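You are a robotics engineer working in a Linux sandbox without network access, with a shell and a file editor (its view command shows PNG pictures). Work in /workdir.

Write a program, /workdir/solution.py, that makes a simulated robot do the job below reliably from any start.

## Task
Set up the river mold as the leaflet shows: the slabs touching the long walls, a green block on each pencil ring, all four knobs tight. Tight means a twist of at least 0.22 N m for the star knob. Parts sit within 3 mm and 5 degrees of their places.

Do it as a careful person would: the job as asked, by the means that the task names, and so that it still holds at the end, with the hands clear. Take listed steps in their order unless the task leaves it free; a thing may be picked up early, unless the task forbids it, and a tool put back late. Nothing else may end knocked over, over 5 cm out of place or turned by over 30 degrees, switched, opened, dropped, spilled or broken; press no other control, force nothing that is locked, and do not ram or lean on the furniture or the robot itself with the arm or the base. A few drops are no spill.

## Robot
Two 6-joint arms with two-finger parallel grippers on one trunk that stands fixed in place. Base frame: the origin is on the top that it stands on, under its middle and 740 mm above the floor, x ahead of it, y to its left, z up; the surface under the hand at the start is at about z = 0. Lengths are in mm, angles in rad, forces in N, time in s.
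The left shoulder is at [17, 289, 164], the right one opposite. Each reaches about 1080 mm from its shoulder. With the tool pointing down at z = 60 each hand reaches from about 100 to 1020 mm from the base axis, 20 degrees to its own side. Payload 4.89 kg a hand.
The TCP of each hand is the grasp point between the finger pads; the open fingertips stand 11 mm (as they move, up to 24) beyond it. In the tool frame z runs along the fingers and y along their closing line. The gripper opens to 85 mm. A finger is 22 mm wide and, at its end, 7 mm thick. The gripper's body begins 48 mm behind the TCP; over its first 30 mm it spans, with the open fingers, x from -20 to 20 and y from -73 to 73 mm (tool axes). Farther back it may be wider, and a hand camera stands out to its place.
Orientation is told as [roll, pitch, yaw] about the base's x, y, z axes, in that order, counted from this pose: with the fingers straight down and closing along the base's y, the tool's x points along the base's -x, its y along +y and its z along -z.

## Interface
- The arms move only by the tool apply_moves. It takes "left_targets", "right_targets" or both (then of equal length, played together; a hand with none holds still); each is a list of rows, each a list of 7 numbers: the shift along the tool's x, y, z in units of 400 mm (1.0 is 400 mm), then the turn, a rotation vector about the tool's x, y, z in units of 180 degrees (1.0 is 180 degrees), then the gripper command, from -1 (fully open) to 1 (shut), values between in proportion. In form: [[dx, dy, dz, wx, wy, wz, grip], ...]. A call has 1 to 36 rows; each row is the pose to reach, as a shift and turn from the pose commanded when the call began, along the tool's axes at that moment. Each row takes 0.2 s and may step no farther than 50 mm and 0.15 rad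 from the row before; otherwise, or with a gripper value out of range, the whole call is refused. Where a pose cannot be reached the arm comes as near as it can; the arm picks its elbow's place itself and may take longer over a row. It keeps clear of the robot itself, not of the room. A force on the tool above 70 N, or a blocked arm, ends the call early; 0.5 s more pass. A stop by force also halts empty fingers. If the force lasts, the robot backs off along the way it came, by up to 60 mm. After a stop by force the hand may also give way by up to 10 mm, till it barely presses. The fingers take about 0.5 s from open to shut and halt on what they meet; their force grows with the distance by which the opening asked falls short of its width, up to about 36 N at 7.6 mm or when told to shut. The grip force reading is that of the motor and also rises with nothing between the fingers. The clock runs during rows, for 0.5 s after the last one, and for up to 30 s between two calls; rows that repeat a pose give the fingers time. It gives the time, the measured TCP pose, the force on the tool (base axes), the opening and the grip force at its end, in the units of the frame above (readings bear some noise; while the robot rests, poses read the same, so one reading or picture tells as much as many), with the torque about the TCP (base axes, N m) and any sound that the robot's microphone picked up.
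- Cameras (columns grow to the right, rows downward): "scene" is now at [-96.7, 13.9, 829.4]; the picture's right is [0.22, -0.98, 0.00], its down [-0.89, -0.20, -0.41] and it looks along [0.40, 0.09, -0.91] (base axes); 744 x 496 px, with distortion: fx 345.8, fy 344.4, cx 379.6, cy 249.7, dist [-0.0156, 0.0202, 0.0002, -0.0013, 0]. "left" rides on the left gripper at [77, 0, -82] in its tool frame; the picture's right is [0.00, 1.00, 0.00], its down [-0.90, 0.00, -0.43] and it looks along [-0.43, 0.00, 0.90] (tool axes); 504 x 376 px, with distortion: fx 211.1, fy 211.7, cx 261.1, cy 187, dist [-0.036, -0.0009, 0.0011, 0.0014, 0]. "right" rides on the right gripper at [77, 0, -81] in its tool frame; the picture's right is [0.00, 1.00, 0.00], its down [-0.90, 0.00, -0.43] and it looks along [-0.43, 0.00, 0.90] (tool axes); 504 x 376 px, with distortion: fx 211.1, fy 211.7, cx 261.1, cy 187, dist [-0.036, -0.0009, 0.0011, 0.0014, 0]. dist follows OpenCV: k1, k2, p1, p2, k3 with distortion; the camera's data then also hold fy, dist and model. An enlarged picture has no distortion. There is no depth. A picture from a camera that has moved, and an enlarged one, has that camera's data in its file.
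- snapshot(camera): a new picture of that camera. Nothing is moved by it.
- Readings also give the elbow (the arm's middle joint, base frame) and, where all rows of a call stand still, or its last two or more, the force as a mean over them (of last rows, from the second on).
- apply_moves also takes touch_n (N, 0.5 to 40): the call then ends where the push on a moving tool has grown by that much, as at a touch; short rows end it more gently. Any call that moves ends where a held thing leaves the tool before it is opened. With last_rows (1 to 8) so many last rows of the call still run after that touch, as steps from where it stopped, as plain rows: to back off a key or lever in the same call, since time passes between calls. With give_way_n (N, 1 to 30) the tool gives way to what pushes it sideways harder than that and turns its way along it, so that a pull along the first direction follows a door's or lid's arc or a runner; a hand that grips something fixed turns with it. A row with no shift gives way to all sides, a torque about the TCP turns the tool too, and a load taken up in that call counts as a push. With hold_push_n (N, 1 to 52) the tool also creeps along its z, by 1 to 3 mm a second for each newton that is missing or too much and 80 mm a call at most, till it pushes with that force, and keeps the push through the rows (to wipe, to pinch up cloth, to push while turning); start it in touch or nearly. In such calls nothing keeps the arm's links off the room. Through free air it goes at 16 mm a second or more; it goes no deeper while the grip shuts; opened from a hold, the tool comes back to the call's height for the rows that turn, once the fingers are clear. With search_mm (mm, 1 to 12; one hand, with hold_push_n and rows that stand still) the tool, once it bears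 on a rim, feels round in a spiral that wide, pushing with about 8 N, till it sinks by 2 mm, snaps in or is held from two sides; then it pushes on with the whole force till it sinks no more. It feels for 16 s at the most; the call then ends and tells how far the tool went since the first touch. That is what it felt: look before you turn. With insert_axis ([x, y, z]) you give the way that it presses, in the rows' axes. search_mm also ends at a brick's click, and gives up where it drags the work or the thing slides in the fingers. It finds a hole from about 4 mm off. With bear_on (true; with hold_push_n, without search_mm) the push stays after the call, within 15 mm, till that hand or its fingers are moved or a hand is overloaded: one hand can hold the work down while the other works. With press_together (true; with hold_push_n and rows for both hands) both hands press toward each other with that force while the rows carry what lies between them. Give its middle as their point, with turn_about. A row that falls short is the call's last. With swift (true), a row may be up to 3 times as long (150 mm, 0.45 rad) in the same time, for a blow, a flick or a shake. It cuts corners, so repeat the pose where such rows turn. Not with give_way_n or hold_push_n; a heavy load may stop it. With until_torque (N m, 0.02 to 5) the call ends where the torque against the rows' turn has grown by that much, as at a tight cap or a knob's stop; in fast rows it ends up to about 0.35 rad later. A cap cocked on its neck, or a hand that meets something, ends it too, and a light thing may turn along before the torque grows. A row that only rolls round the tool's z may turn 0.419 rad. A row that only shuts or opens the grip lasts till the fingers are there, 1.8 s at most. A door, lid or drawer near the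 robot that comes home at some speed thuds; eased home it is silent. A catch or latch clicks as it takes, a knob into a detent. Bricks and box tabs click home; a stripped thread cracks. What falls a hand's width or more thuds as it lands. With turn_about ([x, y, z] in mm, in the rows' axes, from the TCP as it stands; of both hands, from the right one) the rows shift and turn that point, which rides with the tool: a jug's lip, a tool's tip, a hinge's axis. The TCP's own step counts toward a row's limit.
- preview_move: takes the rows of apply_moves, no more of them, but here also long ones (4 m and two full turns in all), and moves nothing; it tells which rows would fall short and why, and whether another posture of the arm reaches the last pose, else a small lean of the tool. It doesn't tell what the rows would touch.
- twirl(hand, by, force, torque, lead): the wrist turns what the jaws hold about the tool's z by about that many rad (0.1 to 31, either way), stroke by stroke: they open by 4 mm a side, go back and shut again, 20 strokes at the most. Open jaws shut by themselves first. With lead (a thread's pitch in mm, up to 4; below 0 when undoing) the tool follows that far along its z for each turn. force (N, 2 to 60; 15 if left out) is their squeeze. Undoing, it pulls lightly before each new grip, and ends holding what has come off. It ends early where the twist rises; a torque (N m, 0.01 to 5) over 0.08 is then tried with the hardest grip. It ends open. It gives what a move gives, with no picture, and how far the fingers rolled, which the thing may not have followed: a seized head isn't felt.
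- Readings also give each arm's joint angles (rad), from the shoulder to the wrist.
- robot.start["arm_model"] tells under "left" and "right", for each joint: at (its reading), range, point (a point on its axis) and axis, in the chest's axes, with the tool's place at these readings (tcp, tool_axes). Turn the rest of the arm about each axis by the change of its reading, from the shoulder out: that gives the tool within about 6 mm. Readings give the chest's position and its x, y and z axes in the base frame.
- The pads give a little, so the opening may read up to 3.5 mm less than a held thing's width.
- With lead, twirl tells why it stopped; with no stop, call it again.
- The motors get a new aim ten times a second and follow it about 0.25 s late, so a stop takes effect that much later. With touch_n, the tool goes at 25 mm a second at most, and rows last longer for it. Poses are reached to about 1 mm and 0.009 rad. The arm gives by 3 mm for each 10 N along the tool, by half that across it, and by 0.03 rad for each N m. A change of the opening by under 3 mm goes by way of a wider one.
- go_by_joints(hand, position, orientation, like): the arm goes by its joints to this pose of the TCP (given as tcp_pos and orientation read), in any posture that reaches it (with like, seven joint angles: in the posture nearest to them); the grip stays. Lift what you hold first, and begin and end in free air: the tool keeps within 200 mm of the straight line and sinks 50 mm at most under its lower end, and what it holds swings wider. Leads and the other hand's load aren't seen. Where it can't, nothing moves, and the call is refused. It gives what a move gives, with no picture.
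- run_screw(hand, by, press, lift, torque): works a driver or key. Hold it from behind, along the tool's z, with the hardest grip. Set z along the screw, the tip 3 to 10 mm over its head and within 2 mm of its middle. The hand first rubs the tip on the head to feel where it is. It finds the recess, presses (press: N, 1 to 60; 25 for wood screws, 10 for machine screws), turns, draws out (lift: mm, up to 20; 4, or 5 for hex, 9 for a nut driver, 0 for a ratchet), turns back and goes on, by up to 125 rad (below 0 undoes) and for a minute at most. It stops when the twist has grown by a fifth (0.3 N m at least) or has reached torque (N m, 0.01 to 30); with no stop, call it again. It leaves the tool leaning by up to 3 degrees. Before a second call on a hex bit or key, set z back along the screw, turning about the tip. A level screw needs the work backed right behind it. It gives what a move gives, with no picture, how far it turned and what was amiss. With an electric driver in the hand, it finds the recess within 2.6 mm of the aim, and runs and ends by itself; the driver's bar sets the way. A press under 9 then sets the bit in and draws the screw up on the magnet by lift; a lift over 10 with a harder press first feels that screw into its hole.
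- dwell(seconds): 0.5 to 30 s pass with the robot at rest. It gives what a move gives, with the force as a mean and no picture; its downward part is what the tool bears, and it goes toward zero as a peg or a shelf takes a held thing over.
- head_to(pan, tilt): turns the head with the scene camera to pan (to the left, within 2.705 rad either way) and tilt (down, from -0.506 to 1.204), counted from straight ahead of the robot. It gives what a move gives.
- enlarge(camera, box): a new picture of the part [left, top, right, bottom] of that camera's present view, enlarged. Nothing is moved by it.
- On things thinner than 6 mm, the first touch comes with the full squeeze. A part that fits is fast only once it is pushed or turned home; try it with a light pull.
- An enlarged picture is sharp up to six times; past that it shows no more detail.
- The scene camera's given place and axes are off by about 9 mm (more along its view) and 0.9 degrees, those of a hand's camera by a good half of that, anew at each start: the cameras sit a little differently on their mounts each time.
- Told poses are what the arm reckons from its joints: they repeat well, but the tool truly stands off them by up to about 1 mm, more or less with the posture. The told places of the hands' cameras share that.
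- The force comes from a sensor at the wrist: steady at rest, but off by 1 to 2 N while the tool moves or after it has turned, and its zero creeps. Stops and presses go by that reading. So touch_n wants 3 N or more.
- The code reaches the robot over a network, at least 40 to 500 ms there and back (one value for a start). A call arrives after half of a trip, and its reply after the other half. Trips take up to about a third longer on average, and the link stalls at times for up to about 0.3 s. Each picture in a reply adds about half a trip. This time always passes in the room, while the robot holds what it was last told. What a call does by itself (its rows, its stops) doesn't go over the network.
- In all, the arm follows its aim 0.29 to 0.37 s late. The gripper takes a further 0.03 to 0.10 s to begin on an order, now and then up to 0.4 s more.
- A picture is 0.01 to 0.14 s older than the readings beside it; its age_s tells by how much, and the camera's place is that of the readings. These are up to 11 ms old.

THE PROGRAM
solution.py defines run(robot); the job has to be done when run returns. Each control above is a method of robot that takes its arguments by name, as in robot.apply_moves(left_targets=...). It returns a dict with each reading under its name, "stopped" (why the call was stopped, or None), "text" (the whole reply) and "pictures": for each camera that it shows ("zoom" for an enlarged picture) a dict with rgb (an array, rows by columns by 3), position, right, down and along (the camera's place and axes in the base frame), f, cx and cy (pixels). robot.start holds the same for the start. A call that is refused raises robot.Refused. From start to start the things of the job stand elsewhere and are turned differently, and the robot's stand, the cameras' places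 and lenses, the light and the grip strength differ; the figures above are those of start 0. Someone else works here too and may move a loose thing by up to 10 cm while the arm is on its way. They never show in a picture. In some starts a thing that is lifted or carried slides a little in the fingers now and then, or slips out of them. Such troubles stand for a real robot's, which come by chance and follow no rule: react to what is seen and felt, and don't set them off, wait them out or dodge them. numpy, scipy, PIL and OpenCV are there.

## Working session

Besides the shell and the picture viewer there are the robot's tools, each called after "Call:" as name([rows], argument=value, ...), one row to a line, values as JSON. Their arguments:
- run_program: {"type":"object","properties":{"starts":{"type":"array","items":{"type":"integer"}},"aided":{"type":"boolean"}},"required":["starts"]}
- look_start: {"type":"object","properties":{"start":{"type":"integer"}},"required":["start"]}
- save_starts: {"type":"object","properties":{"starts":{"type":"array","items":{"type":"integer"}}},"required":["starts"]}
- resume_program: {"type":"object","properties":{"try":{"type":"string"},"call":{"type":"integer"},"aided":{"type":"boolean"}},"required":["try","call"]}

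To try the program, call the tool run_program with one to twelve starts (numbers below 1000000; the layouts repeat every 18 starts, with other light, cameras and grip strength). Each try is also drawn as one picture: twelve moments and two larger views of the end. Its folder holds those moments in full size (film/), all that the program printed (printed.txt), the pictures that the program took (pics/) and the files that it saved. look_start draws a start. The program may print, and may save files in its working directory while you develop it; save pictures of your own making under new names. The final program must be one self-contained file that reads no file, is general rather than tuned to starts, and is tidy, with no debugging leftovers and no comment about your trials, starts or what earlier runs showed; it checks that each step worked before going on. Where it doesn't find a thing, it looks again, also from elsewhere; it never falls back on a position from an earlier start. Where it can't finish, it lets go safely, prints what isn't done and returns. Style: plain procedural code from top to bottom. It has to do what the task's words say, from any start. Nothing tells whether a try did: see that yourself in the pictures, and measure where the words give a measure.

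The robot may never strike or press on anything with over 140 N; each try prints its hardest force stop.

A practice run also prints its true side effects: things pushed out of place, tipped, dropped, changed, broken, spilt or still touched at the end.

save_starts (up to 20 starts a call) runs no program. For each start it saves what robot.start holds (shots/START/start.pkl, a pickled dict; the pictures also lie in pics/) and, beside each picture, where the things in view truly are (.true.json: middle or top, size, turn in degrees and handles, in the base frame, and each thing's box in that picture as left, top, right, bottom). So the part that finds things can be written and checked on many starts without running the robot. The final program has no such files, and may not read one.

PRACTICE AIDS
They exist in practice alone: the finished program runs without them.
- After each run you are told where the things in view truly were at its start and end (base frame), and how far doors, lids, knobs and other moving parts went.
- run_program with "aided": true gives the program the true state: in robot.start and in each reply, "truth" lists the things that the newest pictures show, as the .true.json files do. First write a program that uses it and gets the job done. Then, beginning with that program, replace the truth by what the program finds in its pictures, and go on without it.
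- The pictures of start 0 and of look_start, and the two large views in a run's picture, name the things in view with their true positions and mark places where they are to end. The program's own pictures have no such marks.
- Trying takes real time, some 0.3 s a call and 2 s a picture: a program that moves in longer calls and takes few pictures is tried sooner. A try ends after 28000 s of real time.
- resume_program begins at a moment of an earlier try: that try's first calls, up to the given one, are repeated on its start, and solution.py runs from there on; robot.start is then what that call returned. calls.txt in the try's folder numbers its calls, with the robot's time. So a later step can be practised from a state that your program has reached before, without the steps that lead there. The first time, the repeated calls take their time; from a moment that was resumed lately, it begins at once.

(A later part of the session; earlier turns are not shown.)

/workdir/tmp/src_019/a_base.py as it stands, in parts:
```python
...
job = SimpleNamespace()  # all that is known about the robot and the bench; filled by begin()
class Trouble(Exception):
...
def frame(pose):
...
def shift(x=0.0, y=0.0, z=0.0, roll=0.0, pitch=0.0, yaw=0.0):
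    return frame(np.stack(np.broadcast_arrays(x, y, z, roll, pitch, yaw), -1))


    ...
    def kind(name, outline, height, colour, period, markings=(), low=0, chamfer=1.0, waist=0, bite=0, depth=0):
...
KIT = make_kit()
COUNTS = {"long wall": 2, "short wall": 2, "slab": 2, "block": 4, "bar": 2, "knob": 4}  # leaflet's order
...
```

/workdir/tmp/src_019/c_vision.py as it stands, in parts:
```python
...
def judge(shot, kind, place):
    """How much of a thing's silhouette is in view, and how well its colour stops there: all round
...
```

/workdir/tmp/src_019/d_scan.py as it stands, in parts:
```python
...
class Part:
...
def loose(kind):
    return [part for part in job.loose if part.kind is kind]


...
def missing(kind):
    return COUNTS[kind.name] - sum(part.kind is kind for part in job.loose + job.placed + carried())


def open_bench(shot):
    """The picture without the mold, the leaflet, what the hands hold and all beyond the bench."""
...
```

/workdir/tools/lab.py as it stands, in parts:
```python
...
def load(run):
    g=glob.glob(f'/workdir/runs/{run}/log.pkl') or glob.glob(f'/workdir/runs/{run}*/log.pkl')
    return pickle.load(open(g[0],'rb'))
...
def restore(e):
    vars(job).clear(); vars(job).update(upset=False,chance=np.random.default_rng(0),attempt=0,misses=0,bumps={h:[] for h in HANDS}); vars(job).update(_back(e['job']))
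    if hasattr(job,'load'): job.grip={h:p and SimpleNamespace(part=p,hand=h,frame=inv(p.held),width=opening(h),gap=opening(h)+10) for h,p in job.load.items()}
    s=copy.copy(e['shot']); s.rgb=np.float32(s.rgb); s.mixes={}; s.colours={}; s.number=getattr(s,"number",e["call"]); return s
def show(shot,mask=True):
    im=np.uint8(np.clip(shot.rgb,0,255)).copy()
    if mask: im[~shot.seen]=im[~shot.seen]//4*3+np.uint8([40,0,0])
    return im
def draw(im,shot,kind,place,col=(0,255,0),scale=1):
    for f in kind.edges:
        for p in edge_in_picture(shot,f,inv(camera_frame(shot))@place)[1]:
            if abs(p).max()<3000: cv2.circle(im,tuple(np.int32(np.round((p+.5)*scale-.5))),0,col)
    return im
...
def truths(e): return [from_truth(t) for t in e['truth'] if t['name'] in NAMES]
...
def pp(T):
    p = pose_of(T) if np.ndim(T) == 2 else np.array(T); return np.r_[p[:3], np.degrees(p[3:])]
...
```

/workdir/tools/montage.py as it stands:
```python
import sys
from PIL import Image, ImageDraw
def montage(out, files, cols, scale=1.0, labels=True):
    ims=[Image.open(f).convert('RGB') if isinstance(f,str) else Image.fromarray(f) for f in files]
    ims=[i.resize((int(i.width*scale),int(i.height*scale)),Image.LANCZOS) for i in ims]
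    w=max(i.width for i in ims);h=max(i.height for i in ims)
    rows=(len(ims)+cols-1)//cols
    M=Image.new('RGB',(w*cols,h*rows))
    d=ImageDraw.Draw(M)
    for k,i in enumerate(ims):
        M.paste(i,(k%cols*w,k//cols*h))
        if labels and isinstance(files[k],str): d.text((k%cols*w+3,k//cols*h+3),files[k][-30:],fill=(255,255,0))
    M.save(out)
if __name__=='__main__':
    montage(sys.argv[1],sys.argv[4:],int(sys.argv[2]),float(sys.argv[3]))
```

Call:
run_program(starts=[36,37,40,43,14,17,41,46,47,39,44,51], aided=true)

```text
start 36: the program ran to its end; ended at 1340 s after 377 calls; force stops 0; side effects: none; picture: runs/019_start36/film.png
truly, at the start (base frame, mm): walnut slab middle [390.0, 302.0, 10.0], turned 173.0 degrees; long wall middle [327.0, 514.0, 22.0], turned 5.0 degrees; short wall middle [519.0, -74.0, 22.0], turned -5.0 degrees; clamp bar middle [428.0, -290.0, 7.0], turned -87.0 degrees; walnut slab middle [404.0, 417.0, 10.0], turned -5.0 degrees; short wall middle [225.0, -88.0, 22.0], turned 178.0 degrees; clamp bar middle [461.0, -228.0, 7.0], turned 94.0 degrees; hold-down block middle [196.0, 98.0, 12.0], turned 43.0 degrees; hold-down block middle [61.0, -174.0, 12.0], turned -98.0 degrees; hold-down block middle [147.0, -72.0, 12.0], turned 17.0 degrees; hold-down block middle [422.0, -127.0, 12.0], turned -45.0 degrees; star knob middle [418.0, -416.0, 10.0], turned -16.0 degrees; star knob middle [254.0, -344.0, 10.0], turned 71.0 degrees; star knob middle [609.0, -326.0, 10.0], turned 14.0 degrees; star knob middle [285.0, -165.0, 10.0], turned 122.0 degrees; leaflet middle [650.0, 78.0, 133.0], turned -90.0 degrees
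truly, at the end (base frame, mm): walnut slab middle [324.0, 89.0, 28.0], turned 90.0 degrees; long wall middle [454.0, 90.0, 40.0], turned -90.0 degrees; short wall middle [369.0, 227.0, 40.0], turned -90.0 degrees; clamp bar middle [368.0, 161.0, 69.0], turned -90.0 degrees; walnut slab middle [412.0, 92.0, 28.0], turned -90.0 degrees; long wall middle [282.0, 90.0, 40.0], turned 90.0 degrees; short wall middle [368.0, -46.0, 40.0], turned 90.0 degrees; clamp bar middle [368.0, 21.0, 69.0], turned 90.0 degrees; hold-down block middle [315.0, 159.0, 50.0], turned 47.0 degrees; hold-down block middle [421.0, 162.0, 50.0], turned -110.0 degrees; hold-down block middle [421.0, 22.0, 50.0], turned 2.0 degrees; hold-down block middle [315.0, 19.0, 50.0], turned -44.0 degrees; star knob middle [283.0, 20.0, 85.0], turned -69.0 degrees; star knob middle [453.0, 20.0, 85.0], turned 6.0 degrees; star knob middle [283.0, 160.0, 85.0], turned -15.0 degrees; star knob middle [453.0, 160.0, 85.0], turned 95.0 degrees
real 2102 cpu 39 pictures 126
The mold is set up.

start 37: the program ran to its end; ended at 1315 s after 381 calls; force stops 0; side effects: none; picture: runs/019_start37/film.png
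truly, at the start (base frame, mm): walnut slab middle [392.0, 317.0, 10.0], turned 180.0 degrees; short wall middle [366.0, -126.0, 22.0], turned -73.0 degrees; clamp bar middle [431.0, -441.0, 7.0], turned -86.0 degrees; walnut slab middle [336.0, 419.0, 10.0], turned -4.0 degrees; long wall middle [517.0, 507.0, 22.0], turned 173.0 degrees; short wall middle [202.0, -66.0, 22.0], turned -33.0 degrees; clamp bar middle [508.0, -352.0, 7.0], turned -111.0 degrees; hold-down block middle [279.0, -225.0, 12.0], turned -48.0 degrees; hold-down block middle [489.0, -176.0, 12.0], turned -33.0 degrees; hold-down block middle [222.0, 178.0, 12.0], turned -109.0 degrees; hold-down block middle [424.0, -194.0, 12.0], turned -179.0 degrees; star knob middle [84.0, -122.0, 10.0], turned -38.0 degrees; star knob middle [178.0, -272.0, 10.0], turned -122.0 degrees; star knob middle [289.0, -359.0, 10.0], turned -89.0 degrees; star knob middle [564.0, -182.0, 10.0], turned 22.0 degrees; leaflet middle [646.0, 82.0, 133.0], turned -91.0 degrees
truly, at the end (base frame, mm): walnut slab middle [412.0, 92.0, 28.0], turned -90.0 degrees; long wall middle [282.0, 90.0, 40.0], turned 90.0 degrees; short wall middle [368.0, 227.0, 40.0], turned -90.0 degrees; clamp bar middle [368.0, 20.0, 69.0], turned -90.0 degrees; walnut slab middle [324.0, 89.0, 28.0], turned 90.0 degrees; long wall middle [454.0, 90.0, 40.0], turned -90.0 degrees; short wall middle [368.0, -46.0, 40.0], turned -90.0 degrees; clamp bar middle [368.0, 161.0, 69.0], turned -90.0 degrees; hold-down block middle [314.0, 159.0, 50.0], turned -49.0 degrees; hold-down block middle [314.0, 19.0, 50.0], turned -25.0 degrees; hold-down block middle [422.0, 162.0, 50.0], turned -107.0 degrees; hold-down block middle [422.0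, 22.0, 50.0], turned -171.0 degrees; star knob middle [283.0, 20.0, 85.0], turned -46.0 degrees; star knob middle [453.0, 20.0, 85.0], turned 136.0 degrees; star knob middle [283.0, 160.0, 85.0], turned -117.0 degrees; star knob middle [453.0, 160.0, 85.0], turned -66.0 degrees
real 2076 cpu 37 pictures 126
The mold is set up.

start 40: the program ran to its end; ended at 1330 s after 418 calls; force stops 0; side effects: none; picture: runs/019_start40/film.png
truly, at the start (base frame, mm): walnut slab middle [293.0, 304.0, 10.0], turned 5.0 degrees; long wall middle [403.0, 476.0, 22.0], turned -5.0 degrees; short wall middle [466.0, -409.0, 22.0], turned 81.0 degrees; clamp bar middle [485.0, -275.0, 7.0], turned -87.0 degrees; walnut slab middle [373.0, 400.0, 10.0], turned 0.0 degrees; long wall middle [431.0, 585.0, 22.0], turned -20.0 degrees; short wall middle [448.0, -175.0, 22.0], turned -90.0 degrees; clamp bar middle [468.0, -328.0, 7.0], turned -91.0 degrees; hold-down block middle [285.0, -165.0, 12.0], turned -169.0 degrees; hold-down block middle [610.0, -201.0, 12.0], turned 177.0 degrees; hold-down block middle [140.0, 97.0, 12.0], turned -147.0 degrees; hold-down block middle [170.0, 45.0, 12.0], turned 3.0 degrees; star knob middle [423.0, -131.0, 10.0], turned 173.0 degrees; star knob middle [100.0, -169.0, 10.0], turned -78.0 degrees; leaflet middle [615.0, 81.0, 133.0], turned -96.0 degrees
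truly, at the end (base frame, mm): walnut slab middle [324.0, 89.0, 28.0], turned 90.0 degrees; long wall middle [454.0, 90.0, 40.0], turned -90.0 degrees; short wall middle [368.0, -46.0, 40.0], turned 90.0 degrees; clamp bar middle [368.0, 20.0, 69.0], turned -90.0 degrees; walnut slab middle [412.0, 91.0, 28.0], turned -90.0 degrees; long wall middle [282.0, 90.0, 40.0], turned 90.0 degrees; short wall middle [369.0, 226.0, 40.0], turned -90.0 degrees; clamp bar middle [368.0, 161.0, 69.0], turned -90.0 degrees; hold-down block middle [314.0, 158.0, 50.0], turned -156.0 degrees; hold-down block middle [421.0, 162.0, 50.0], turned 101.0 degrees; hold-down block middle [314.0, 19.0, 50.0], turned -134.0 degrees; hold-down block middle [420.0, 22.0, 50.0], turned 18.0 degrees; star knob middle [453.0, 160.0, 85.0], turned 142.0 degrees; star knob middle [453.0, 20.0, 85.0], turned 13.0 degrees; star knob middle [283.0, 20.0, 85.0], turned -120.0 degrees; star knob middle [283.0, 160.0, 85.0], turned -96.0 degrees
real 2117 cpu 53 pictures 146
The mold is set up.
Setback: the knob isn't where it was
Setback: the bar didn't come up with the hand

start 43: the program ran to its end; ended at 1423 s after 413 calls; force stops 0; side effects: none; picture: runs/019_start43/film.png
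truly, at the start (base frame, mm): walnut slab middle [398.0, 311.0, 10.0], turned -1.0 degrees; short wall middle [166.0, -87.0, 22.0], turned -3.0 degrees; clamp bar middle [490.0, -267.0, 7.0], turned -82.0 degrees; walnut slab middle [383.0, 405.0, 10.0], turned 0.0 degrees; short wall middle [641.0, -154.0, 22.0], turned 65.0 degrees; clamp bar middle [469.0, -333.0, 7.0], turned -88.0 degrees; hold-down block middle [281.0, -151.0, 12.0], turned -109.0 degrees; hold-down block middle [331.0, -271.0, 12.0], turned -144.0 degrees; hold-down block middle [215.0, -186.0, 12.0], turned -5.0 degrees; hold-down block middle [195.0, 102.0, 12.0], turned -100.0 degrees; star knob middle [61.0, -292.0, 10.0], turned -154.0 degrees; star knob middle [68.0, -178.0, 10.0], turned -88.0 degrees; star knob middle [441.0, -137.0, 10.0], turned -126.0 degrees; star knob middle [242.0, -391.0, 10.0], turned 145.0 degrees; leaflet middle [647.0, 148.0, 133.0], turned -90.0 degrees
truly, at the end (base frame, mm): walnut slab middle [324.0, 89.0, 28.0], turned 90.0 degrees; long wall middle [454.0, 90.0, 40.0], turned -90.0 degrees; short wall middle [368.0, -46.0, 40.0], turned -90.0 degrees; clamp bar middle [368.0, 21.0, 69.0], turned -90.0 degrees; walnut slab middle [412.0, 92.0, 28.0], turned -90.0 degrees; long wall middle [282.0, 90.0, 40.0], turned 90.0 degrees; short wall middle [368.0, 227.0, 40.0], turned 90.0 degrees; clamp bar middle [368.0, 160.0, 69.0], turned -90.0 degrees; hold-down block middle [314.0, 159.0, 50.0], turned -106.0 degrees; hold-down block middle [421.0, 21.0, 50.0], turned -139.0 degrees; hold-down block middle [315.0, 18.0, 50.0], turned 5.0 degrees; hold-down block middle [422.0, 161.0, 50.0], turned -86.0 degrees; star knob middle [453.0, 20.0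, 85.0], turned 70.0 degrees; star knob middle [453.0, 160.0, 85.0], turned -142.0 degrees; star knob middle [283.0, 160.0, 85.0], turned -141.0 degrees; star knob middle [283.0, 20.0, 85.0], turned 85.0 degrees
real 2202 cpu 46 pictures 142
The mold is set up.
Setback: the slab isn't where it was
Setback: the bench isn't in full view
Setback: the bench isn't in full view
Setback: the bench isn't in full view

start 14: the program ran to its end; ended at 1554 s after 561 calls; force stops 0; side effects: none; picture: runs/019_start14/film.png
truly, at the start (base frame, mm): walnut slab middle [370.0, 259.0, 10.0], turned -1.0 degrees; long wall middle [369.0, 426.0, 22.0], turned 0.0 degrees; short wall middle [440.0, -172.0, 22.0], turned -96.0 degrees; clamp bar middle [426.0, -314.0, 7.0], turned -90.0 degrees; walnut slab middle [333.0, 356.0, 10.0], turned -1.0 degrees; long wall middle [367.0, 565.0, 22.0], turned 142.0 degrees; short wall middle [453.0, -240.0, 22.0], turned -112.0 degrees; clamp bar middle [637.0, -378.0, 7.0], turned 7.0 degrees; hold-down block middle [189.0, -41.0, 12.0], turned -63.0 degrees; hold-down block middle [383.0, -425.0, 12.0], turned -45.0 degrees; hold-down block middle [133.0, -97.0, 12.0], turned 33.0 degrees; hold-down block middle [259.0, -154.0, 12.0], turned -3.0 degrees; star knob middle [178.0, -195.0, 10.0], turned 177.0 degrees; star knob middle [445.0, -414.0, 10.0], turned 54.0 degrees; star knob middle [261.0, -319.0, 10.0], turned 68.0 degrees; leaflet middle [622.0, 115.0, 133.0], turned -92.0 degrees
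truly, at the end (base frame, mm): walnut slab middle [412.0, 42.0, 28.0], turned -90.0 degrees; long wall middle [282.0, 40.0, 40.0], turned 90.0 degrees; short wall middle [368.0, 177.0, 40.0], turned -90.0 degrees; clamp bar middle [367.0, 110.0, 69.0], turned -90.0 degrees; walnut slab middle [324.0, 39.0, 28.0], turned 90.0 degrees; long wall middle [454.0, 41.0, 40.0], turned -90.0 degrees; short wall middle [369.0, -96.0, 40.0], turned -90.0 degrees; clamp bar middle [368.0, -30.0, 69.0], turned 90.0 degrees; hold-down block middle [420.0, -28.0, 50.0], turned -76.0 degrees; hold-down block middle [315.0, -31.0, 50.0], turned 36.0 degrees; hold-down block middle [420.0, 113.0, 50.0], turned -44.0 degrees; star knob middle [453.0, -30.0, 85.0], turned -121.0 degrees; star knob middle [453.0, 110.0, 85.0], turned 166.0 degrees; star knob middle [283.0, 110.0, 85.0], turned 42.0 degrees; star knob middle [283.0, -30.0, 85.0], turned 11.0 degrees; address label middle [306.0, 782.0, 75.0], turned -90.0 degrees
truly, parts that move: brown mailer right inner wall turns from 90 (shut) to 0 (open) degrees: 0 at the start, 0 to 0 on the way, 0 at the end
real 2462 cpu 86 pictures 232
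The mold is set up.
Setback: the left hand stopped on its way: out of reach
Setback: the left hand stopped on its way: out of reach

start 17: the program ran to its end; ended at 1435 s after 460 calls; force stops 0; side effects: none; picture: runs/019_start17/film.png
truly, at the start (base frame, mm): walnut slab middle [365.0, 313.0, 10.0], turned 2.0 degrees; long wall middle [462.0, 480.0, 22.0], turned -8.0 degrees; short wall middle [458.0, -392.0, 22.0], turned 72.0 degrees; clamp bar middle [484.0, -210.0, 7.0], turned -110.0 degrees; walnut slab middle [314.0, 402.0, 10.0], turned 0.0 degrees; long wall middle [513.0, 582.0, 22.0], turned -15.0 degrees; short wall middle [186.0, -124.0, 22.0], turned -1.0 degrees; clamp bar middle [487.0, -312.0, 7.0], turned 80.0 degrees; hold-down block middle [234.0, 7.0, 12.0], turned -169.0 degrees; hold-down block middle [176.0, 127.0, 12.0], turned -17.0 degrees; hold-down block middle [110.0, -245.0, 12.0], turned 9.0 degrees; hold-down block middle [149.0, 72.0, 12.0], turned -79.0 degrees; star knob middle [263.0, -198.0, 10.0], turned -172.0 degrees; star knob middle [408.0, -120.0, 10.0], turned 53.0 degrees; star knob middle [542.0, -98.0, 10.0], turned 8.0 degrees; star knob middle [210.0, -312.0, 10.0], turned -126.0 degrees
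truly, at the end (base frame, mm): walnut slab middle [324.0, 89.0, 28.0], turned 90.0 degrees; long wall middle [454.0, 90.0, 40.0], turned -90.0 degrees; short wall middle [369.0, 227.0, 40.0], turned 90.0 degrees; clamp bar middle [368.0, 20.0, 69.0], turned -90.0 degrees; walnut slab middle [412.0, 92.0, 28.0], turned -90.0 degrees; long wall middle [282.0, 90.0, 40.0], turned 90.0 degrees; short wall middle [369.0, -46.0, 40.0], turned -90.0 degrees; clamp bar middle [368.0, 160.0, 69.0], turned 90.0 degrees; hold-down block middle [315.0, 19.0, 50.0], turned -165.0 degrees; hold-down block middle [314.0, 159.0, 50.0], turned -54.0 degrees; hold-down block middle [421.0, 162.0, 50.0], turned -74.0 degrees; hold-down block middle [421.0, 22.0, 50.0], turned -70.0 degrees; star knob middle [283.0, 160.0, 85.0], turned 163.0 degrees; star knob middle [283.0, 20.0, 85.0], turned -17.0 degrees; star knob middle [453.0, 160.0, 85.0], turned -52.0 degrees; star knob middle [453.0, 20.0, 85.0], turned 162.0 degrees
real 2387 cpu 56 pictures 165
The mold is set up.
Setback: the right hand stopped on its way: stopped in row 8 (right hand): the held thing left the tool; the commanded pose is now the measured one
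Setback: the block has slid in the fingers

start 41: the program ran to its end; ended at 74 s after 33 calls; force stops 0; side effects: none; picture: runs/019_start41/film.png
truly, at the start (base frame, mm): walnut slab middle [283.0, 315.0, 10.0], turned 0.0 degrees; long wall middle [526.0, 485.0, 22.0], turned 4.0 degrees; short wall middle [402.0, -111.0, 22.0], turned -82.0 degrees; clamp bar middle [574.0, -256.0, 7.0], turned -86.0 degrees; walnut slab middle [354.0, 409.0, 10.0], turned 1.0 degrees; long wall middle [412.0, 574.0, 22.0], turned -170.0 degrees; short wall middle [410.0, -161.0, 22.0], turned -85.0 degrees; clamp bar middle [453.0, -327.0, 7.0], turned -90.0 degrees; hold-down block middle [498.0, 81.0, 12.0], turned -128.0 degrees; hold-down block middle [356.0, -209.0, 12.0], turned 170.0 degrees; hold-down block middle [415.0, -247.0, 12.0], turned 84.0 degrees; hold-down block middle [198.0, 104.0, 12.0], turned -125.0 degrees; star knob middle [231.0, -246.0, 10.0], turned 133.0 degrees; star knob middle [334.0, -438.0, 10.0], turned -64.0 degrees; star knob middle [420.0, -417.0, 10.0], turned -131.0 degrees; star knob middle [221.0, -314.0, 10.0], turned -134.0 degrees
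truly, at the end (base frame, mm): walnut slab middle [283.0, 315.0, 10.0], turned 0.0 degrees; long wall middle [526.0, 485.0, 22.0], turned 4.0 degrees; short wall middle [402.0, -111.0, 22.0], turned -82.0 degrees; clamp bar middle [574.0, -256.0, 7.0], turned -86.0 degrees; walnut slab middle [354.0, 409.0, 10.0], turned 1.0 degrees; long wall middle [412.0, 574.0, 22.0], turned -170.0 degrees; short wall middle [410.0, -161.0, 22.0], turned -85.0 degrees; clamp bar middle [453.0, -327.0, 7.0], turned -90.0 degrees; hold-down block middle [498.0, 81.0, 12.0], turned -128.0 degrees; hold-down block middle [356.0, -209.0, 12.0], turned 170.0 degrees; hold-down block middle [415.0, -247.0, 12.0], turned 84.0 degrees; hold-down block middle [198.0, 104.0, 12.0], turned -125.0 degrees; star knob middle [231.0, -246.0, 10.0], turned 133.0 degrees; star knob middle [334.0, -438.0, 10.0], turned -64.0 degrees; star knob middle [420.0, -417.0, 10.0], turned -131.0 degrees; star knob middle [221.0, -314.0, 10.0], turned -134.0 degrees
real 99 cpu 2 pictures 13
Not in place: long wall, long wall, short wall, short wall, slab, slab, block, block, block, block, bar, bar, knob, knob, knob, knob

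start 46: the program ran to its end; ended at 1346 s after 375 calls; force stops 0; side effects: none; picture: runs/019_start46/film.png
truly, at the start (base frame, mm): walnut slab middle [358.0, 306.0, 10.0], turned 0.0 degrees; long wall middle [483.0, 477.0, 22.0], turned 2.0 degrees; short wall middle [161.0, 77.0, 22.0], turned 13.0 degrees; clamp bar middle [454.0, -275.0, 7.0], turned 91.0 degrees; walnut slab middle [350.0, 395.0, 10.0], turned -5.0 degrees; short wall middle [520.0, -172.0, 22.0], turned -113.0 degrees; clamp bar middle [538.0, -386.0, 7.0], turned -125.0 degrees; hold-down block middle [536.0, -92.0, 12.0], turned 109.0 degrees; hold-down block middle [309.0, -381.0, 12.0], turned 94.0 degrees; hold-down block middle [244.0, -319.0, 12.0], turned -85.0 degrees; star knob middle [47.0, -220.0, 10.0], turned 41.0 degrees; star knob middle [185.0, -87.0, 10.0], turned -74.0 degrees; star knob middle [390.0, -140.0, 10.0], turned -178.0 degrees; star knob middle [266.0, -202.0, 10.0], turned -152.0 degrees; leaflet middle [633.0, 164.0, 133.0], turned -95.0 degrees
truly, at the end (base frame, mm): walnut slab middle [412.0, 91.0, 28.0], turned -90.0 degrees; long wall middle [454.0, 90.0, 40.0], turned -90.0 degrees; short wall middle [369.0, -46.0, 40.0], turned 90.0 degrees; clamp bar middle [368.0, 160.0, 69.0], turned 90.0 degrees; walnut slab middle [324.0, 89.0, 28.0], turned 90.0 degrees; long wall middle [282.0, 90.0, 40.0], turned 90.0 degrees; short wall middle [369.0, 226.0, 40.0], turned -90.0 degrees; clamp bar middle [368.0, 20.0, 69.0], turned -90.0 degrees; hold-down block middle [421.0, 22.0, 50.0], turned -171.0 degrees; hold-down block middle [315.0, 159.0, 50.0], turned 42.0 degrees; hold-down block middle [315.0, 19.0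, 50.0], turned -114.0 degrees; star knob middle [453.0, 20.0, 85.0], turned 163.0 degrees; star knob middle [283.0, 20.0, 85.0], turned -115.0 degrees; star knob middle [453.0, 160.0, 85.0], turned 164.0 degrees; star knob middle [283.0, 160.0, 85.0], turned -164.0 degrees; address label middle [306.0, 832.0, 75.0], turned -90.0 degrees
real 2076 cpu 36 pictures 121
The mold is set up.

start 47: the program ran to its end; ended at 1305 s after 420 calls; force stops 0; side effects: none; picture: runs/019_start47/film.png
truly, at the start (base frame, mm): walnut slab middle [353.0, 314.0, 10.0], turned 3.0 degrees; long wall middle [375.0, 474.0, 22.0], turned 0.0 degrees; short wall middle [430.0, -110.0, 22.0], turned -93.0 degrees; clamp bar middle [385.0, -256.0, 7.0], turned -86.0 degrees; walnut slab middle [395.0, 410.0, 10.0], turned 0.0 degrees; long wall middle [419.0, 565.0, 22.0], turned 15.0 degrees; short wall middle [401.0, -196.0, 22.0], turned -90.0 degrees; clamp bar middle [451.0, -395.0, 7.0], turned 132.0 degrees; hold-down block middle [239.0, -287.0, 12.0], turned 34.0 degrees; hold-down block middle [151.0, 1.0, 12.0], turned 6.0 degrees; hold-down block middle [103.0, -219.0, 12.0], turned 37.0 degrees; hold-down block middle [420.0, -154.0, 12.0], turned 171.0 degrees; star knob middle [276.0, -131.0, 10.0], turned -77.0 degrees; star knob middle [89.0, -32.0, 10.0], turned 38.0 degrees; star knob middle [309.0, -347.0, 10.0], turned 103.0 degrees; leaflet middle [632.0, 113.0, 133.0], turned -92.0 degrees
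truly, at the end (base frame, mm): walnut slab middle [324.0, 89.0, 28.0], turned 90.0 degrees; long wall middle [454.0, 90.0, 40.0], turned -90.0 degrees; short wall middle [369.0, 226.0, 40.0], turned -90.0 degrees; clamp bar middle [369.0, 160.0, 69.0], turned -90.0 degrees; walnut slab middle [412.0, 92.0, 28.0], turned -90.0 degrees; long wall middle [282.0, 90.0, 40.0], turned 90.0 degrees; short wall middle [369.0, -46.0, 40.0], turned -90.0 degrees; clamp bar middle [368.0, 20.0, 69.0], turned 90.0 degrees; hold-down block middle [421.0, 21.0, 50.0], turned 2.0 degrees; hold-down block middle [315.0, 18.0, 50.0], turned 48.0 degrees; hold-down block middle [422.0, 161.0, 50.0], turned -21.0 degrees; hold-down block middle [314.0, 158.0, 50.0], turned 175.0 degrees; star knob middle [283.0, 160.0, 85.0], turned -109.0 degrees; star knob middle [283.0, 20.0, 85.0], turned 40.0 degrees; star knob middle [453.0, 160.0, 85.0], turned 82.0 degrees; star knob middle [453.0, 20.0, 85.0], turned -40.0 degrees
real 2155 cpu 52 pictures 146
The mold is set up.
Setback: the knob didn't come up with the hand
Setback: the slab isn't where it was
Setback: the left hand stopped on its way: stopped in row 8 (left hand): the held thing left the tool; the commanded pose is now the measured one

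start 39: the program ran to its end; ended at 1944 s after 642 calls; force stops 0; side effects: none; picture: runs/019_start39/film.png
truly, at the start (base frame, mm): walnut slab middle [373.0, 310.0, 10.0], turned 0.0 degrees; long wall middle [457.0, 506.0, 22.0], turned 9.0 degrees; short wall middle [436.0, -133.0, 22.0], turned -86.0 degrees; clamp bar middle [471.0, -272.0, 7.0], turned -87.0 degrees; walnut slab middle [327.0, 404.0, 10.0], turned -172.0 degrees; long wall middle [381.0, 580.0, 22.0], turned -2.0 degrees; short wall middle [461.0, -203.0, 22.0], turned -104.0 degrees; clamp bar middle [178.0, -315.0, 7.0], turned 84.0 degrees; hold-down block middle [499.0, 38.0, 12.0], turned -69.0 degrees; hold-down block middle [113.0, -142.0, 12.0], turned -19.0 degrees; hold-down block middle [222.0, -118.0, 12.0], turned -67.0 degrees; star knob middle [401.0, -407.0, 10.0], turned 149.0 degrees; star knob middle [328.0, -222.0, 10.0], turned -169.0 degrees; star knob middle [578.0, -338.0, 10.0], turned 78.0 degrees; star knob middle [165.0, -56.0, 10.0], turned 44.0 degrees; leaflet middle [638.0, 102.0, 133.0], turned -92.0 degrees
truly, at the end (base frame, mm): walnut slab middle [412.0, 91.0, 28.0], turned -90.0 degrees; long wall middle [282.0, 90.0, 40.0], turned 90.0 degrees; short wall middle [368.0, 226.0, 40.0], turned -90.0 degrees; clamp bar middle [368.0, 160.0, 69.0], turned -90.0 degrees; walnut slab middle [324.0, 89.0, 28.0], turned 90.0 degrees; long wall middle [454.0, 89.0, 40.0], turned -90.0 degrees; short wall middle [368.0, -47.0, 40.0], turned -90.0 degrees; clamp bar middle [367.0, 20.0, 69.0], turned 90.0 degrees; hold-down block middle [422.0, 162.0, 50.0], turned 129.0 degrees; hold-down block middle [315.0, 18.0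, 50.0], turned -65.0 degrees; hold-down block middle [421.0, 21.0, 50.0], turned 9.0 degrees; hold-down block middle [314.0, 159.0, 50.0], turned -67.0 degrees; star knob middle [453.0, 20.0, 85.0], turned 106.0 degrees; star knob middle [283.0, 160.0, 85.0], turned 161.0 degrees; star knob middle [283.0, 20.0, 85.0], turned 62.0 degrees; star knob middle [453.0, 160.0, 85.0], turned 11.0 degrees
real 3158 cpu 125 pictures 224
The mold is set up.
Setback: no room to pass the slab to the other hand
Setback: no room for the other hand on the slab
Setback: no room to pass the slab to the other hand
Setback: no room for the other hand on the slab
Setback: no room for the other hand on the slab
Setback: no room for the other hand on the slab
Setback: no room for the other hand on the slab
Setba

start 44: the program ran to its end; ended at 1303 s after 386 calls; force stops 0; side effects: none; picture: runs/019_start44/film.png
truly, at the start (base frame, mm): walnut slab middle [242.0, 306.0, 10.0], turned 4.0 degrees; long wall middle [339.0, 578.0, 22.0], turned -8.0 degrees; short wall middle [454.0, -130.0, 22.0], turned -93.0 degrees; clamp bar middle [494.0, -279.0, 7.0], turned -84.0 degrees; walnut slab middle [304.0, 412.0, 10.0], turned 1.0 degrees; long wall middle [311.0, 486.0, 22.0], turned -175.0 degrees; short wall middle [445.0, -191.0, 22.0], turned 71.0 degrees; clamp bar middle [469.0, -380.0, 7.0], turned -114.0 degrees; hold-down block middle [228.0, -257.0, 12.0], turned 132.0 degrees; hold-down block middle [227.0, -153.0, 12.0], turned 155.0 degrees; star knob middle [198.0, 78.0, 10.0], turned 177.0 degrees; star knob middle [209.0, -80.0, 10.0], turned -19.0 degrees; star knob middle [129.0, -177.0, 10.0], turned 107.0 degrees; star knob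 middle [316.0, -252.0, 10.0], turned -132.0 degrees; leaflet middle [608.0, 120.0, 133.0], turned -93.0 degrees
truly, at the end (base frame, mm): walnut slab middle [324.0, 89.0, 28.0], turned 90.0 degrees; long wall middle [282.0, 90.0, 40.0], turned 90.0 degrees; short wall middle [369.0, 227.0, 40.0], turned -90.0 degrees; clamp bar middle [368.0, 160.0, 69.0], turned -90.0 degrees; walnut slab middle [412.0, 91.0, 28.0], turned -90.0 degrees; long wall middle [454.0, 90.0, 40.0], turned -90.0 degrees; short wall middle [369.0, -46.0, 40.0], turned 90.0 degrees; clamp bar middle [368.0, 20.0, 69.0], turned -90.0 degrees; hold-down block middle [315.0, 19.0, 50.0], turned 143.0 degrees; hold-down block middle [421.0, 161.0, 50.0], turned -78.0 degrees; hold-down block middle [314.0, 160.0, 50.0], turned 157.0 degrees; hold-down block middle [421.0, 21.0, 50.0], turned 75.0 degrees; star knob middle [453.0, 160.0, 85.0], turned 141.0 degrees; star knob middle [283.0, 160.0, 85.0], turned -52.0 degrees; star knob middle [453.0, 20.0, 85.0], turned 81.0 degrees; star knob middle [283.0, 20.0, 85.0], turned -167.0 degrees
real 2099 cpu 44 pictures 132
The mold is set up.

start 51: the program ran to its end; ended at 1401 s after 416 calls; force stops 0; side effects: none; picture: runs/019_start51/film.png
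truly, at the start (base frame, mm): walnut slab middle [297.0, 317.0, 10.0], turned -180.0 degrees; long wall middle [323.0, 493.0, 22.0], turned 8.0 degrees; short wall middle [532.0, -208.0, 22.0], turned -83.0 degrees; clamp bar middle [514.0, -306.0, 7.0], turned 83.0 degrees; walnut slab middle [275.0, 402.0, 10.0], turned -2.0 degrees; long wall middle [431.0, 584.0, 22.0], turned -168.0 degrees; short wall middle [291.0, -372.0, 22.0], turned 8.0 degrees; clamp bar middle [242.0, -143.0, 7.0], turned -88.0 degrees; hold-down block middle [236.0, 100.0, 12.0], turned 167.0 degrees; hold-down block middle [184.0, -273.0, 12.0], turned 10.0 degrees; hold-down block middle [411.0, -392.0, 12.0], turned -113.0 degrees; hold-down block middle [316.0, -246.0, 12.0], turned 86.0 degrees; star knob middle [257.0, -212.0, 10.0], turned -8.0 degrees; star knob middle [397.0, -181.0, 10.0], turned -34.0 degrees; star knob middle [160.0, 49.0, 10.0], turned -67.0 degrees; star knob middle [172.0, -337.0, 10.0], turned 81.0 degrees
truly, at the end (base frame, mm): walnut slab middle [324.0, 89.0, 28.0], turned 90.0 degrees; long wall middle [454.0, 90.0, 40.0], turned -90.0 degrees; short wall middle [369.0, 226.0, 40.0], turned -90.0 degrees; clamp bar middle [368.0, 20.0, 69.0], turned 90.0 degrees; walnut slab middle [412.0, 91.0, 28.0], turned -90.0 degrees; long wall middle [282.0, 90.0, 40.0], turned 90.0 degrees; short wall middle [369.0, -46.0, 40.0], turned 90.0 degrees; clamp bar middle [369.0, 160.0, 69.0], turned -90.0 degrees; hold-down block middle [315.0, 19.0, 50.0], turned 173.0 degrees; hold-down block middle [422.0, 161.0, 50.0], turned -40.0 degrees; hold-down block middle [421.0, 21.0, 50.0], turned -106.0 degrees; hold-down block middle [317.0, 159.0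, 50.0], turned 96.0 degrees; star knob middle [453.0, 160.0, 85.0], turned -45.0 degrees; star knob middle [283.0, 160.0, 85.0], turned -64.0 degrees; star knob middle [283.0, 20.0, 85.0], turned -66.0 degrees; star knob middle [453.0, 20.0, 85.0], turned -69.0 degrees
real 2354 cpu 46 pictures 139
The mold is set up.
Setback: the slab has slid in the fingers
```

```bash
cd /workdir; ./ev 019_start41; ./ev 019_start39 | grep -B3 -A40 -m1 "Setback" | head -60; for s in 14 17 47 40; do ./pr 019_start$s . 330 | grep -B2 "^Setback.*\(hand\|slid\)" ; done
```

```text
== /workdir/runs/019_start41
Stopped: the right camera doesn't make out the plate
INSERT short wall -0.1
PICK slab left [373 308 0 0 0 -0] grip [28 7 26 0 0 0] gap 57 final True
INSERT ? NameError("name 'height' is not defined")
Setback: the left hand stopped on its way: r9 the held thing left the tool
EXAMINE slab 1 [397 314 9 0 0 20]
PICK slab left [397 314 0 -0 0 20] grip [28 7 26 0 0 0] gap 57 final True
INSERT slab 1.4
PICK slab left [327 403 0 -0 0 -171] grip [26 7 26 0 8 180] gap 57 final True
INSERT ? NameError("name 'height' is not defined")
Setback: the left hand stopped on its way: r9 the held thing left the tool
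EXAMINE slab 1 [334 336 9 -180 0 -157]
PICK slab left [334 336 19 -180 0 -157] grip [25 8 -5 -180 -42 -180] gap 57 final False
Setback: no room for the other hand on the slab
PUT_DOWN slab [426 432 20 -180 0 -91]
EXAMINE slab 1 [425 432 9 -180 0 -91]
PICK slab left [424 432 20 -180 0 -91] grip [25 8 -5 -180 -42 -180] gap 57 final False
Setback: no room for the other hand on the slab
PUT_DOWN slab [444 432 20 -180 0 -91]
EXAMINE slab 1 [443 432 10 -180 0 -91]
PICK slab left [444 432 19 -180 0 -91] grip [25 8 -5 -180 -42 -180] gap 57 final False
Setback: no room for the other hand on the slab
PUT_DOWN slab [390 432 20 -180 0 -91]
EXAMINE slab 2 [390 435 9 -180 0 -91]
PICK slab left [390 434 19 -179 0 -91] grip [25 8 -5 -180 -42 -180] gap 57 final False
Setback: no room for the other hand on the slab
PUT_DOWN slab [390 432 20 -180 0 -91]
EXAMINE slab 1 [389 432 9 180 0 -91]
PICK slab left [389 432 19 -180 0 -91] grip [26 8 -6 -180 -34 -180] gap 57 final False
Setback: no room to pass the slab to the other hand
EXAMINE slab 1 [391 442 9 -180 0 -89]
PICK slab left [391 442 19 -180 0 -89] grip [25 8 -5 -180 -42 -180] gap 57 final False
Setback: no room for the other hand on the slab
PUT_DOWN slab [444 432 20 -180 0 -91]
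EXAMINE slab 1 [443 432 9 -180 0 -91]
PICK slab left [443 432 19 -180 0 -91] grip [26 8 -6 -180 -34 -180] gap 57 final False
Setback: no room to pass the slab to the other hand
PUT_DOWN slab [444 432 20 -180 0 -91]
EXAMINE slab 1 [443 432 9 -180 0 -91]
PICK slab left [444 432 19 -180 0 -92] grip [30 8 -6 -180 -8 -180] gap 57 final False
PUT_DOWN slab [516 -188 31 90 0 0]
EXAMINE slab 1 [518 -198 30 89 1 0]
PICK slab right [520 -188 30 89 1 0] grip [33 41 10 -90 0 -8] gap 30 final False
PUT_DOWN slab [390 360 0 0 0 22]
PICK slab left [388 357 0 0 0 21] grip [29 7 26 0 8 0] gap 57 final True
 [191 t=321.8 l view>travel [ 69.6 559.8 193.1 0.2 18.4 58.6] F [1.3, -2.1, -2.3] T [0.2, 0.31, -0.1] w 85.2 left hand out of reach, approached as far as the arm can: row 2 (row 2: the arm would meet the robot's body; short by 41.0 mm and 0.052 rad)
 .192 t=323.3 r view>travel [ 481.1 -319. 300.9 0.2 0.2 0.3] F [0.1, 0.6, -0.1] T [-0.07, 0.03, -0.01] w 85.2 
Setback: the left hand stopped on its way: out of reach
--
 [196 t=325.9 l view>travel [ 73.4 560.6 193. 0.2 18.4 58.1] F [1.6, -2.2, -2.4] T [0.19, 0.36, -0.12] w 85.2 left hand out of reach, approached as far as the arm can: row 1 (row 1: the arm would meet the robot's body; short by 34.0 mm and 0.087 rad)
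 .197 t=327.5 r view>travel [ 481.2 -318.6 300.9 0.2 0.2 0.3] F [-0.2, 0.5, 0.1] T [-0.06, -0.01, 0.0] w 85.2 
Setback: the left hand stopped on its way: out of reach
INSERT ? NameError("name 'height' is not defined")
INSTALL ? NameError("name 'share' is not defined")
Setback: the block has slid in the fingers
--
INSERT ? NameError("name 'height' is not defined")
INSTALL bar [ 116.88 -230.1 ] 
Setback: the right hand stopped on its way: r8 the held thing left the tool
INSERT ? NameError("name 'height' is not defined")
INSTALL slab [ 10.11 223.77] 
Setback: the left hand stopped on its way: r8 the held thing left the tool
--
 .375 look#132 right pick_up>pick_up [-0.24 0.13 0.16 -0.27 -0.09 -0.19]
 [376 t=1066.6 r pick_up>pick_up [ 171.3 -321.8 53.1 0.1 51.9 50.1] F [-0.8, -0.9, -0.8] T [0.0, -0.02, 0.0] w 0.0 r4 the held thing left the tool
Setback: the knob didn't come up with the hand
 .254 look#95 right pick_up>pick_up [ 0.07 0.56 -0.05 -0.06 -0.16 -0.03]
 .255 t=420.7 r pick_up>pick_up [ 485.9 -275.2 50.3 0. 0.3 2.9] F [-0.1, 0.0, -1.5] T [0.02, -0.03, -0.02] w 0.7 
Setback: the bar didn't come up with the hand
```

```bash
cd /workdir && ./pr 019_start14 'look#|PICK|Setb' 60 | sed -E 's/^ \.[0-9]* look#([0-9]*) [a-z]* ([a-z_>]*).*/\2/' | grep -v "pick_up\|insert\|line_up\|install" | sed 's/search>view/search/; s/fetch>search/search/' | uniq -c | grep -v "1 fetch>view"; ./py - <<'E'
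from lab import *
L=load('019_start41'); ims=[]
for k in range(5):
    s=restore(L[k]); ims.append(draw(show(s),s,KIT['plate'],job.plate))
print(pp(job.plate))
L=load('019_start14'); s=restore(L[9]); ims.append(show(s))
for k in (9,12,20,40,60):
    restore(L[k]); print(k,{n:missing(KIT[n]) for n in COUNTS if missing(KIT[n])})
montage('tmp/m1.png',ims,3,.7)
E
```

```text
      1 == /workdir/runs/019_start14
      1 get_bearings>overview
      8 get_bearings>calibrate
      1 get_bearings>overview
    100 search
      1 Setback: the left hand stopped on its way: out of reach
      3 search
      1 Setback: the left hand stopped on its way: out of reach
      9 search
      3 examine>view
      1 read_grooves>view
      1 PICK long wall left [367.84 564.47 0.33 -0.01 0.01 141.92] g
      1 PICK long wall left [369.48 426.71 0.6 0.04 -0.02 -0.1 ] gri
      1 PICK short wall right [ 441.54 -172.18 -0.15 0.01 -0.01 173.
      1 PICK short wall right [ 454.58 -240.49 -0.18 0.08 -0.01 157.
      1 PICK slab left [369.6 259.18 -0.76 0.06 0.06 -0.67] grip [28
      1 PICK slab left [333.37 356.31 -0.58 0.01 0.05 -1.23] grip [2
      1 PICK block right [ 384.38 -424.97 -0.19 -0. -0. -50.23] grip
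      1 PICK block right [133.51 -97.24 -0.09 -0. -0. -29.87] grip [
      1 PICK block right [189.85 -40.79 -0.09 0. -0.01 -28.6 ] grip 
      1 PICK block right [ 259.25 -153.97 -0.14 -0. -0. -30.29] grip
      1 PICK bar right [ 426.75 -313.88 0.15 -0.02 0. 0.26] grip [ 0
      1 PICK bar right [ 637.8 -378.35 -0.12 -0.01 0.01 96.59] grip 
      1 PICK knob right [ 445.97 -413.51 0.12 -0.01 -0.01 15.98] gri
      1 PICK knob right [ 178.67 -195.4 0.12 -0. 0. 35.1 ] grip [ 0.
      1 PICK knob right [ 261.69 -318.98 0.12 -0.01 0. 29.92] grip [
      1 PICK knob right [ 155.31 -352.03 0.1 -0. 0. 5.67] grip [ 8.5Traceback (most recent call last):
  File "<stdin>", line 4, in <module>
AttributeError: 'types.SimpleNamespace' object has no attribute 'plate'. Did you mean: 'placed'?
```

View /workdir/tmp/m1.png

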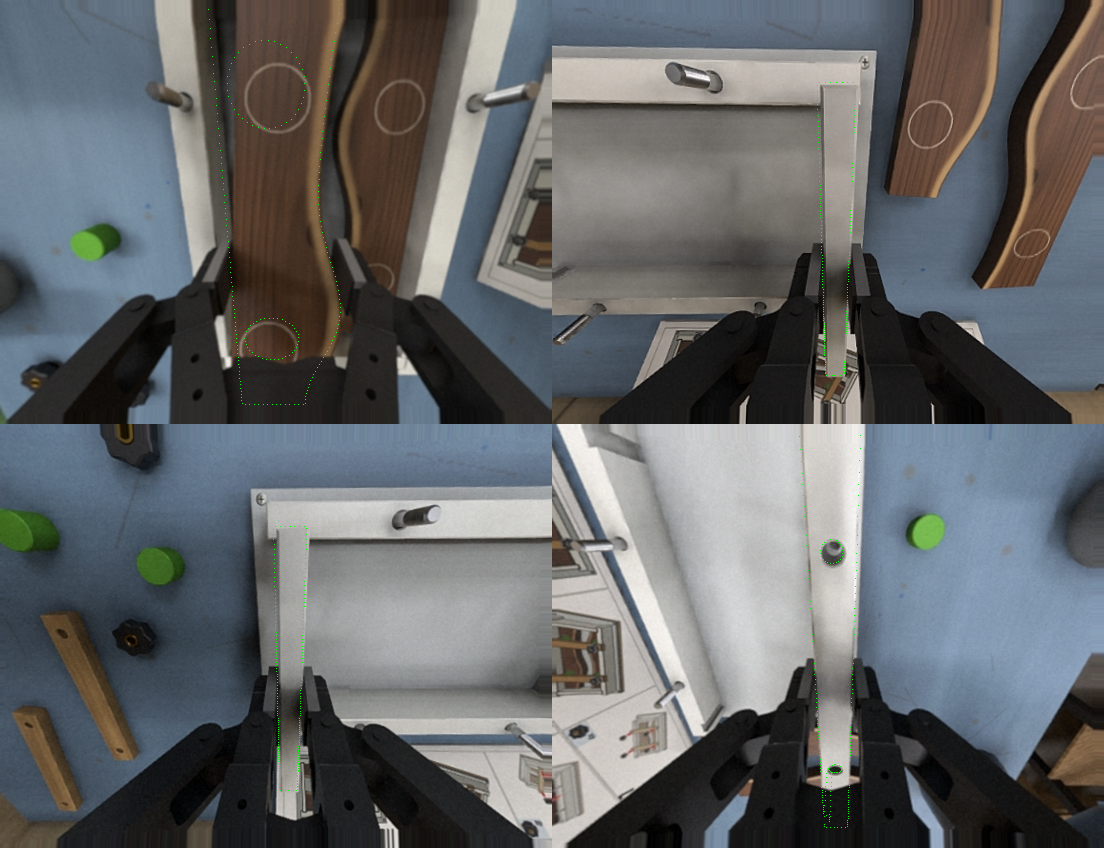

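```bash
cd /workdir && rm tmp/m1.png; ./py - <<'E'
from lab import *
L=load('019_start41'); ims=[]
for k in range(1,4):
    s=restore(L[k]); ims.append(draw(show(s),s,KIT['plate'],job.plate))
print(pp(job.plate))
L=load('019_start14')
for k in (12,20,40,60,100):
    restore(L[k]); print(k,{n:missing(KIT[n]) for n in COUNTS if missing(KIT[n])},[p.frame[:2,3] for p in loose(KIT['long wall'])])
T=[t for t in truths(L[40]) if t.kind.name=='long wall' and t.frame[1,3]>500] or [Part(KIT['long wall'],shift(367.8,564.5,yaw=np.radians(141.9)))]
for k in range(10,125):
    s=restore(L[k]); s=open_bench(s); v=judge(s,T[0].kind,T[0].frame)
    if v.in_view>.5 and s.camera!='scene':
        print(k,s.camera,np.array(list(vars(v).values())))
        if len(ims)<6: ims.append(draw(show(s),s,T[0].kind,T[0].frame))
montage('tmp/m1.png',ims,3,.7)
E
```

```text
[402.    96.     0.     0.     0.    90.62]
12 {'long wall': 1, 'block': 3, 'knob': 3} [array([369.11, 425.81])]
20 {'long wall': 1} [array([369.44, 426.35])]
40 {'long wall': 1} [array([368.91, 427.1 ])]
60 {'long wall': 1} [array([369.57, 426.47])]
100 {'long wall': 1} [array([368.95, 426.94])]
10 left [0.81 2.   0.   0.86]
13 left [0.54 0.   1.   0.5 ]
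17 left [0.78 1.   0.88 0.88]
26 left [0.68 1.   0.87 0.87]
28 left [0.79 1.   0.88 0.88]
31 left [0.81 2.   0.   0.87]
34 left [0.82 2.   0.   0.84]
36 left [0.77 2.   0.   0.74]
49 left [0.73 2.   0.   0.75]
55 left [0.77 1.   0.5  0.5 ]
61 left [0.78 1.   0.91 0.91]
66 left [0.77 1.   0.88 0.88]
72 left [0.51 0.   1.   0.5 ]
73 left [0.51 0.   1.   0.5 ]
78 left [0.76 1.   0.86 0.86]
85 left [0.8  1.   0.87 0.87]
91 left [0.53 0.   0.93 0.5 ]
94 left [0.81 2.   0.   0.85]
97 left [0.83 2.   0.   0.83]
99 left [0.76 2.   0.   0.76]
116 left [0.73 1.   0.89 0.89]
118 left [0.51 0.   0.99 0.5 ]
120 left [0.72 1.   0.82 0.82]
122 left [0.78 1.   0.9  0.9 ]
123 left [0.73 1.   0.89 0.89]
124 left [0.84 2.   0.   0.8 ]
```

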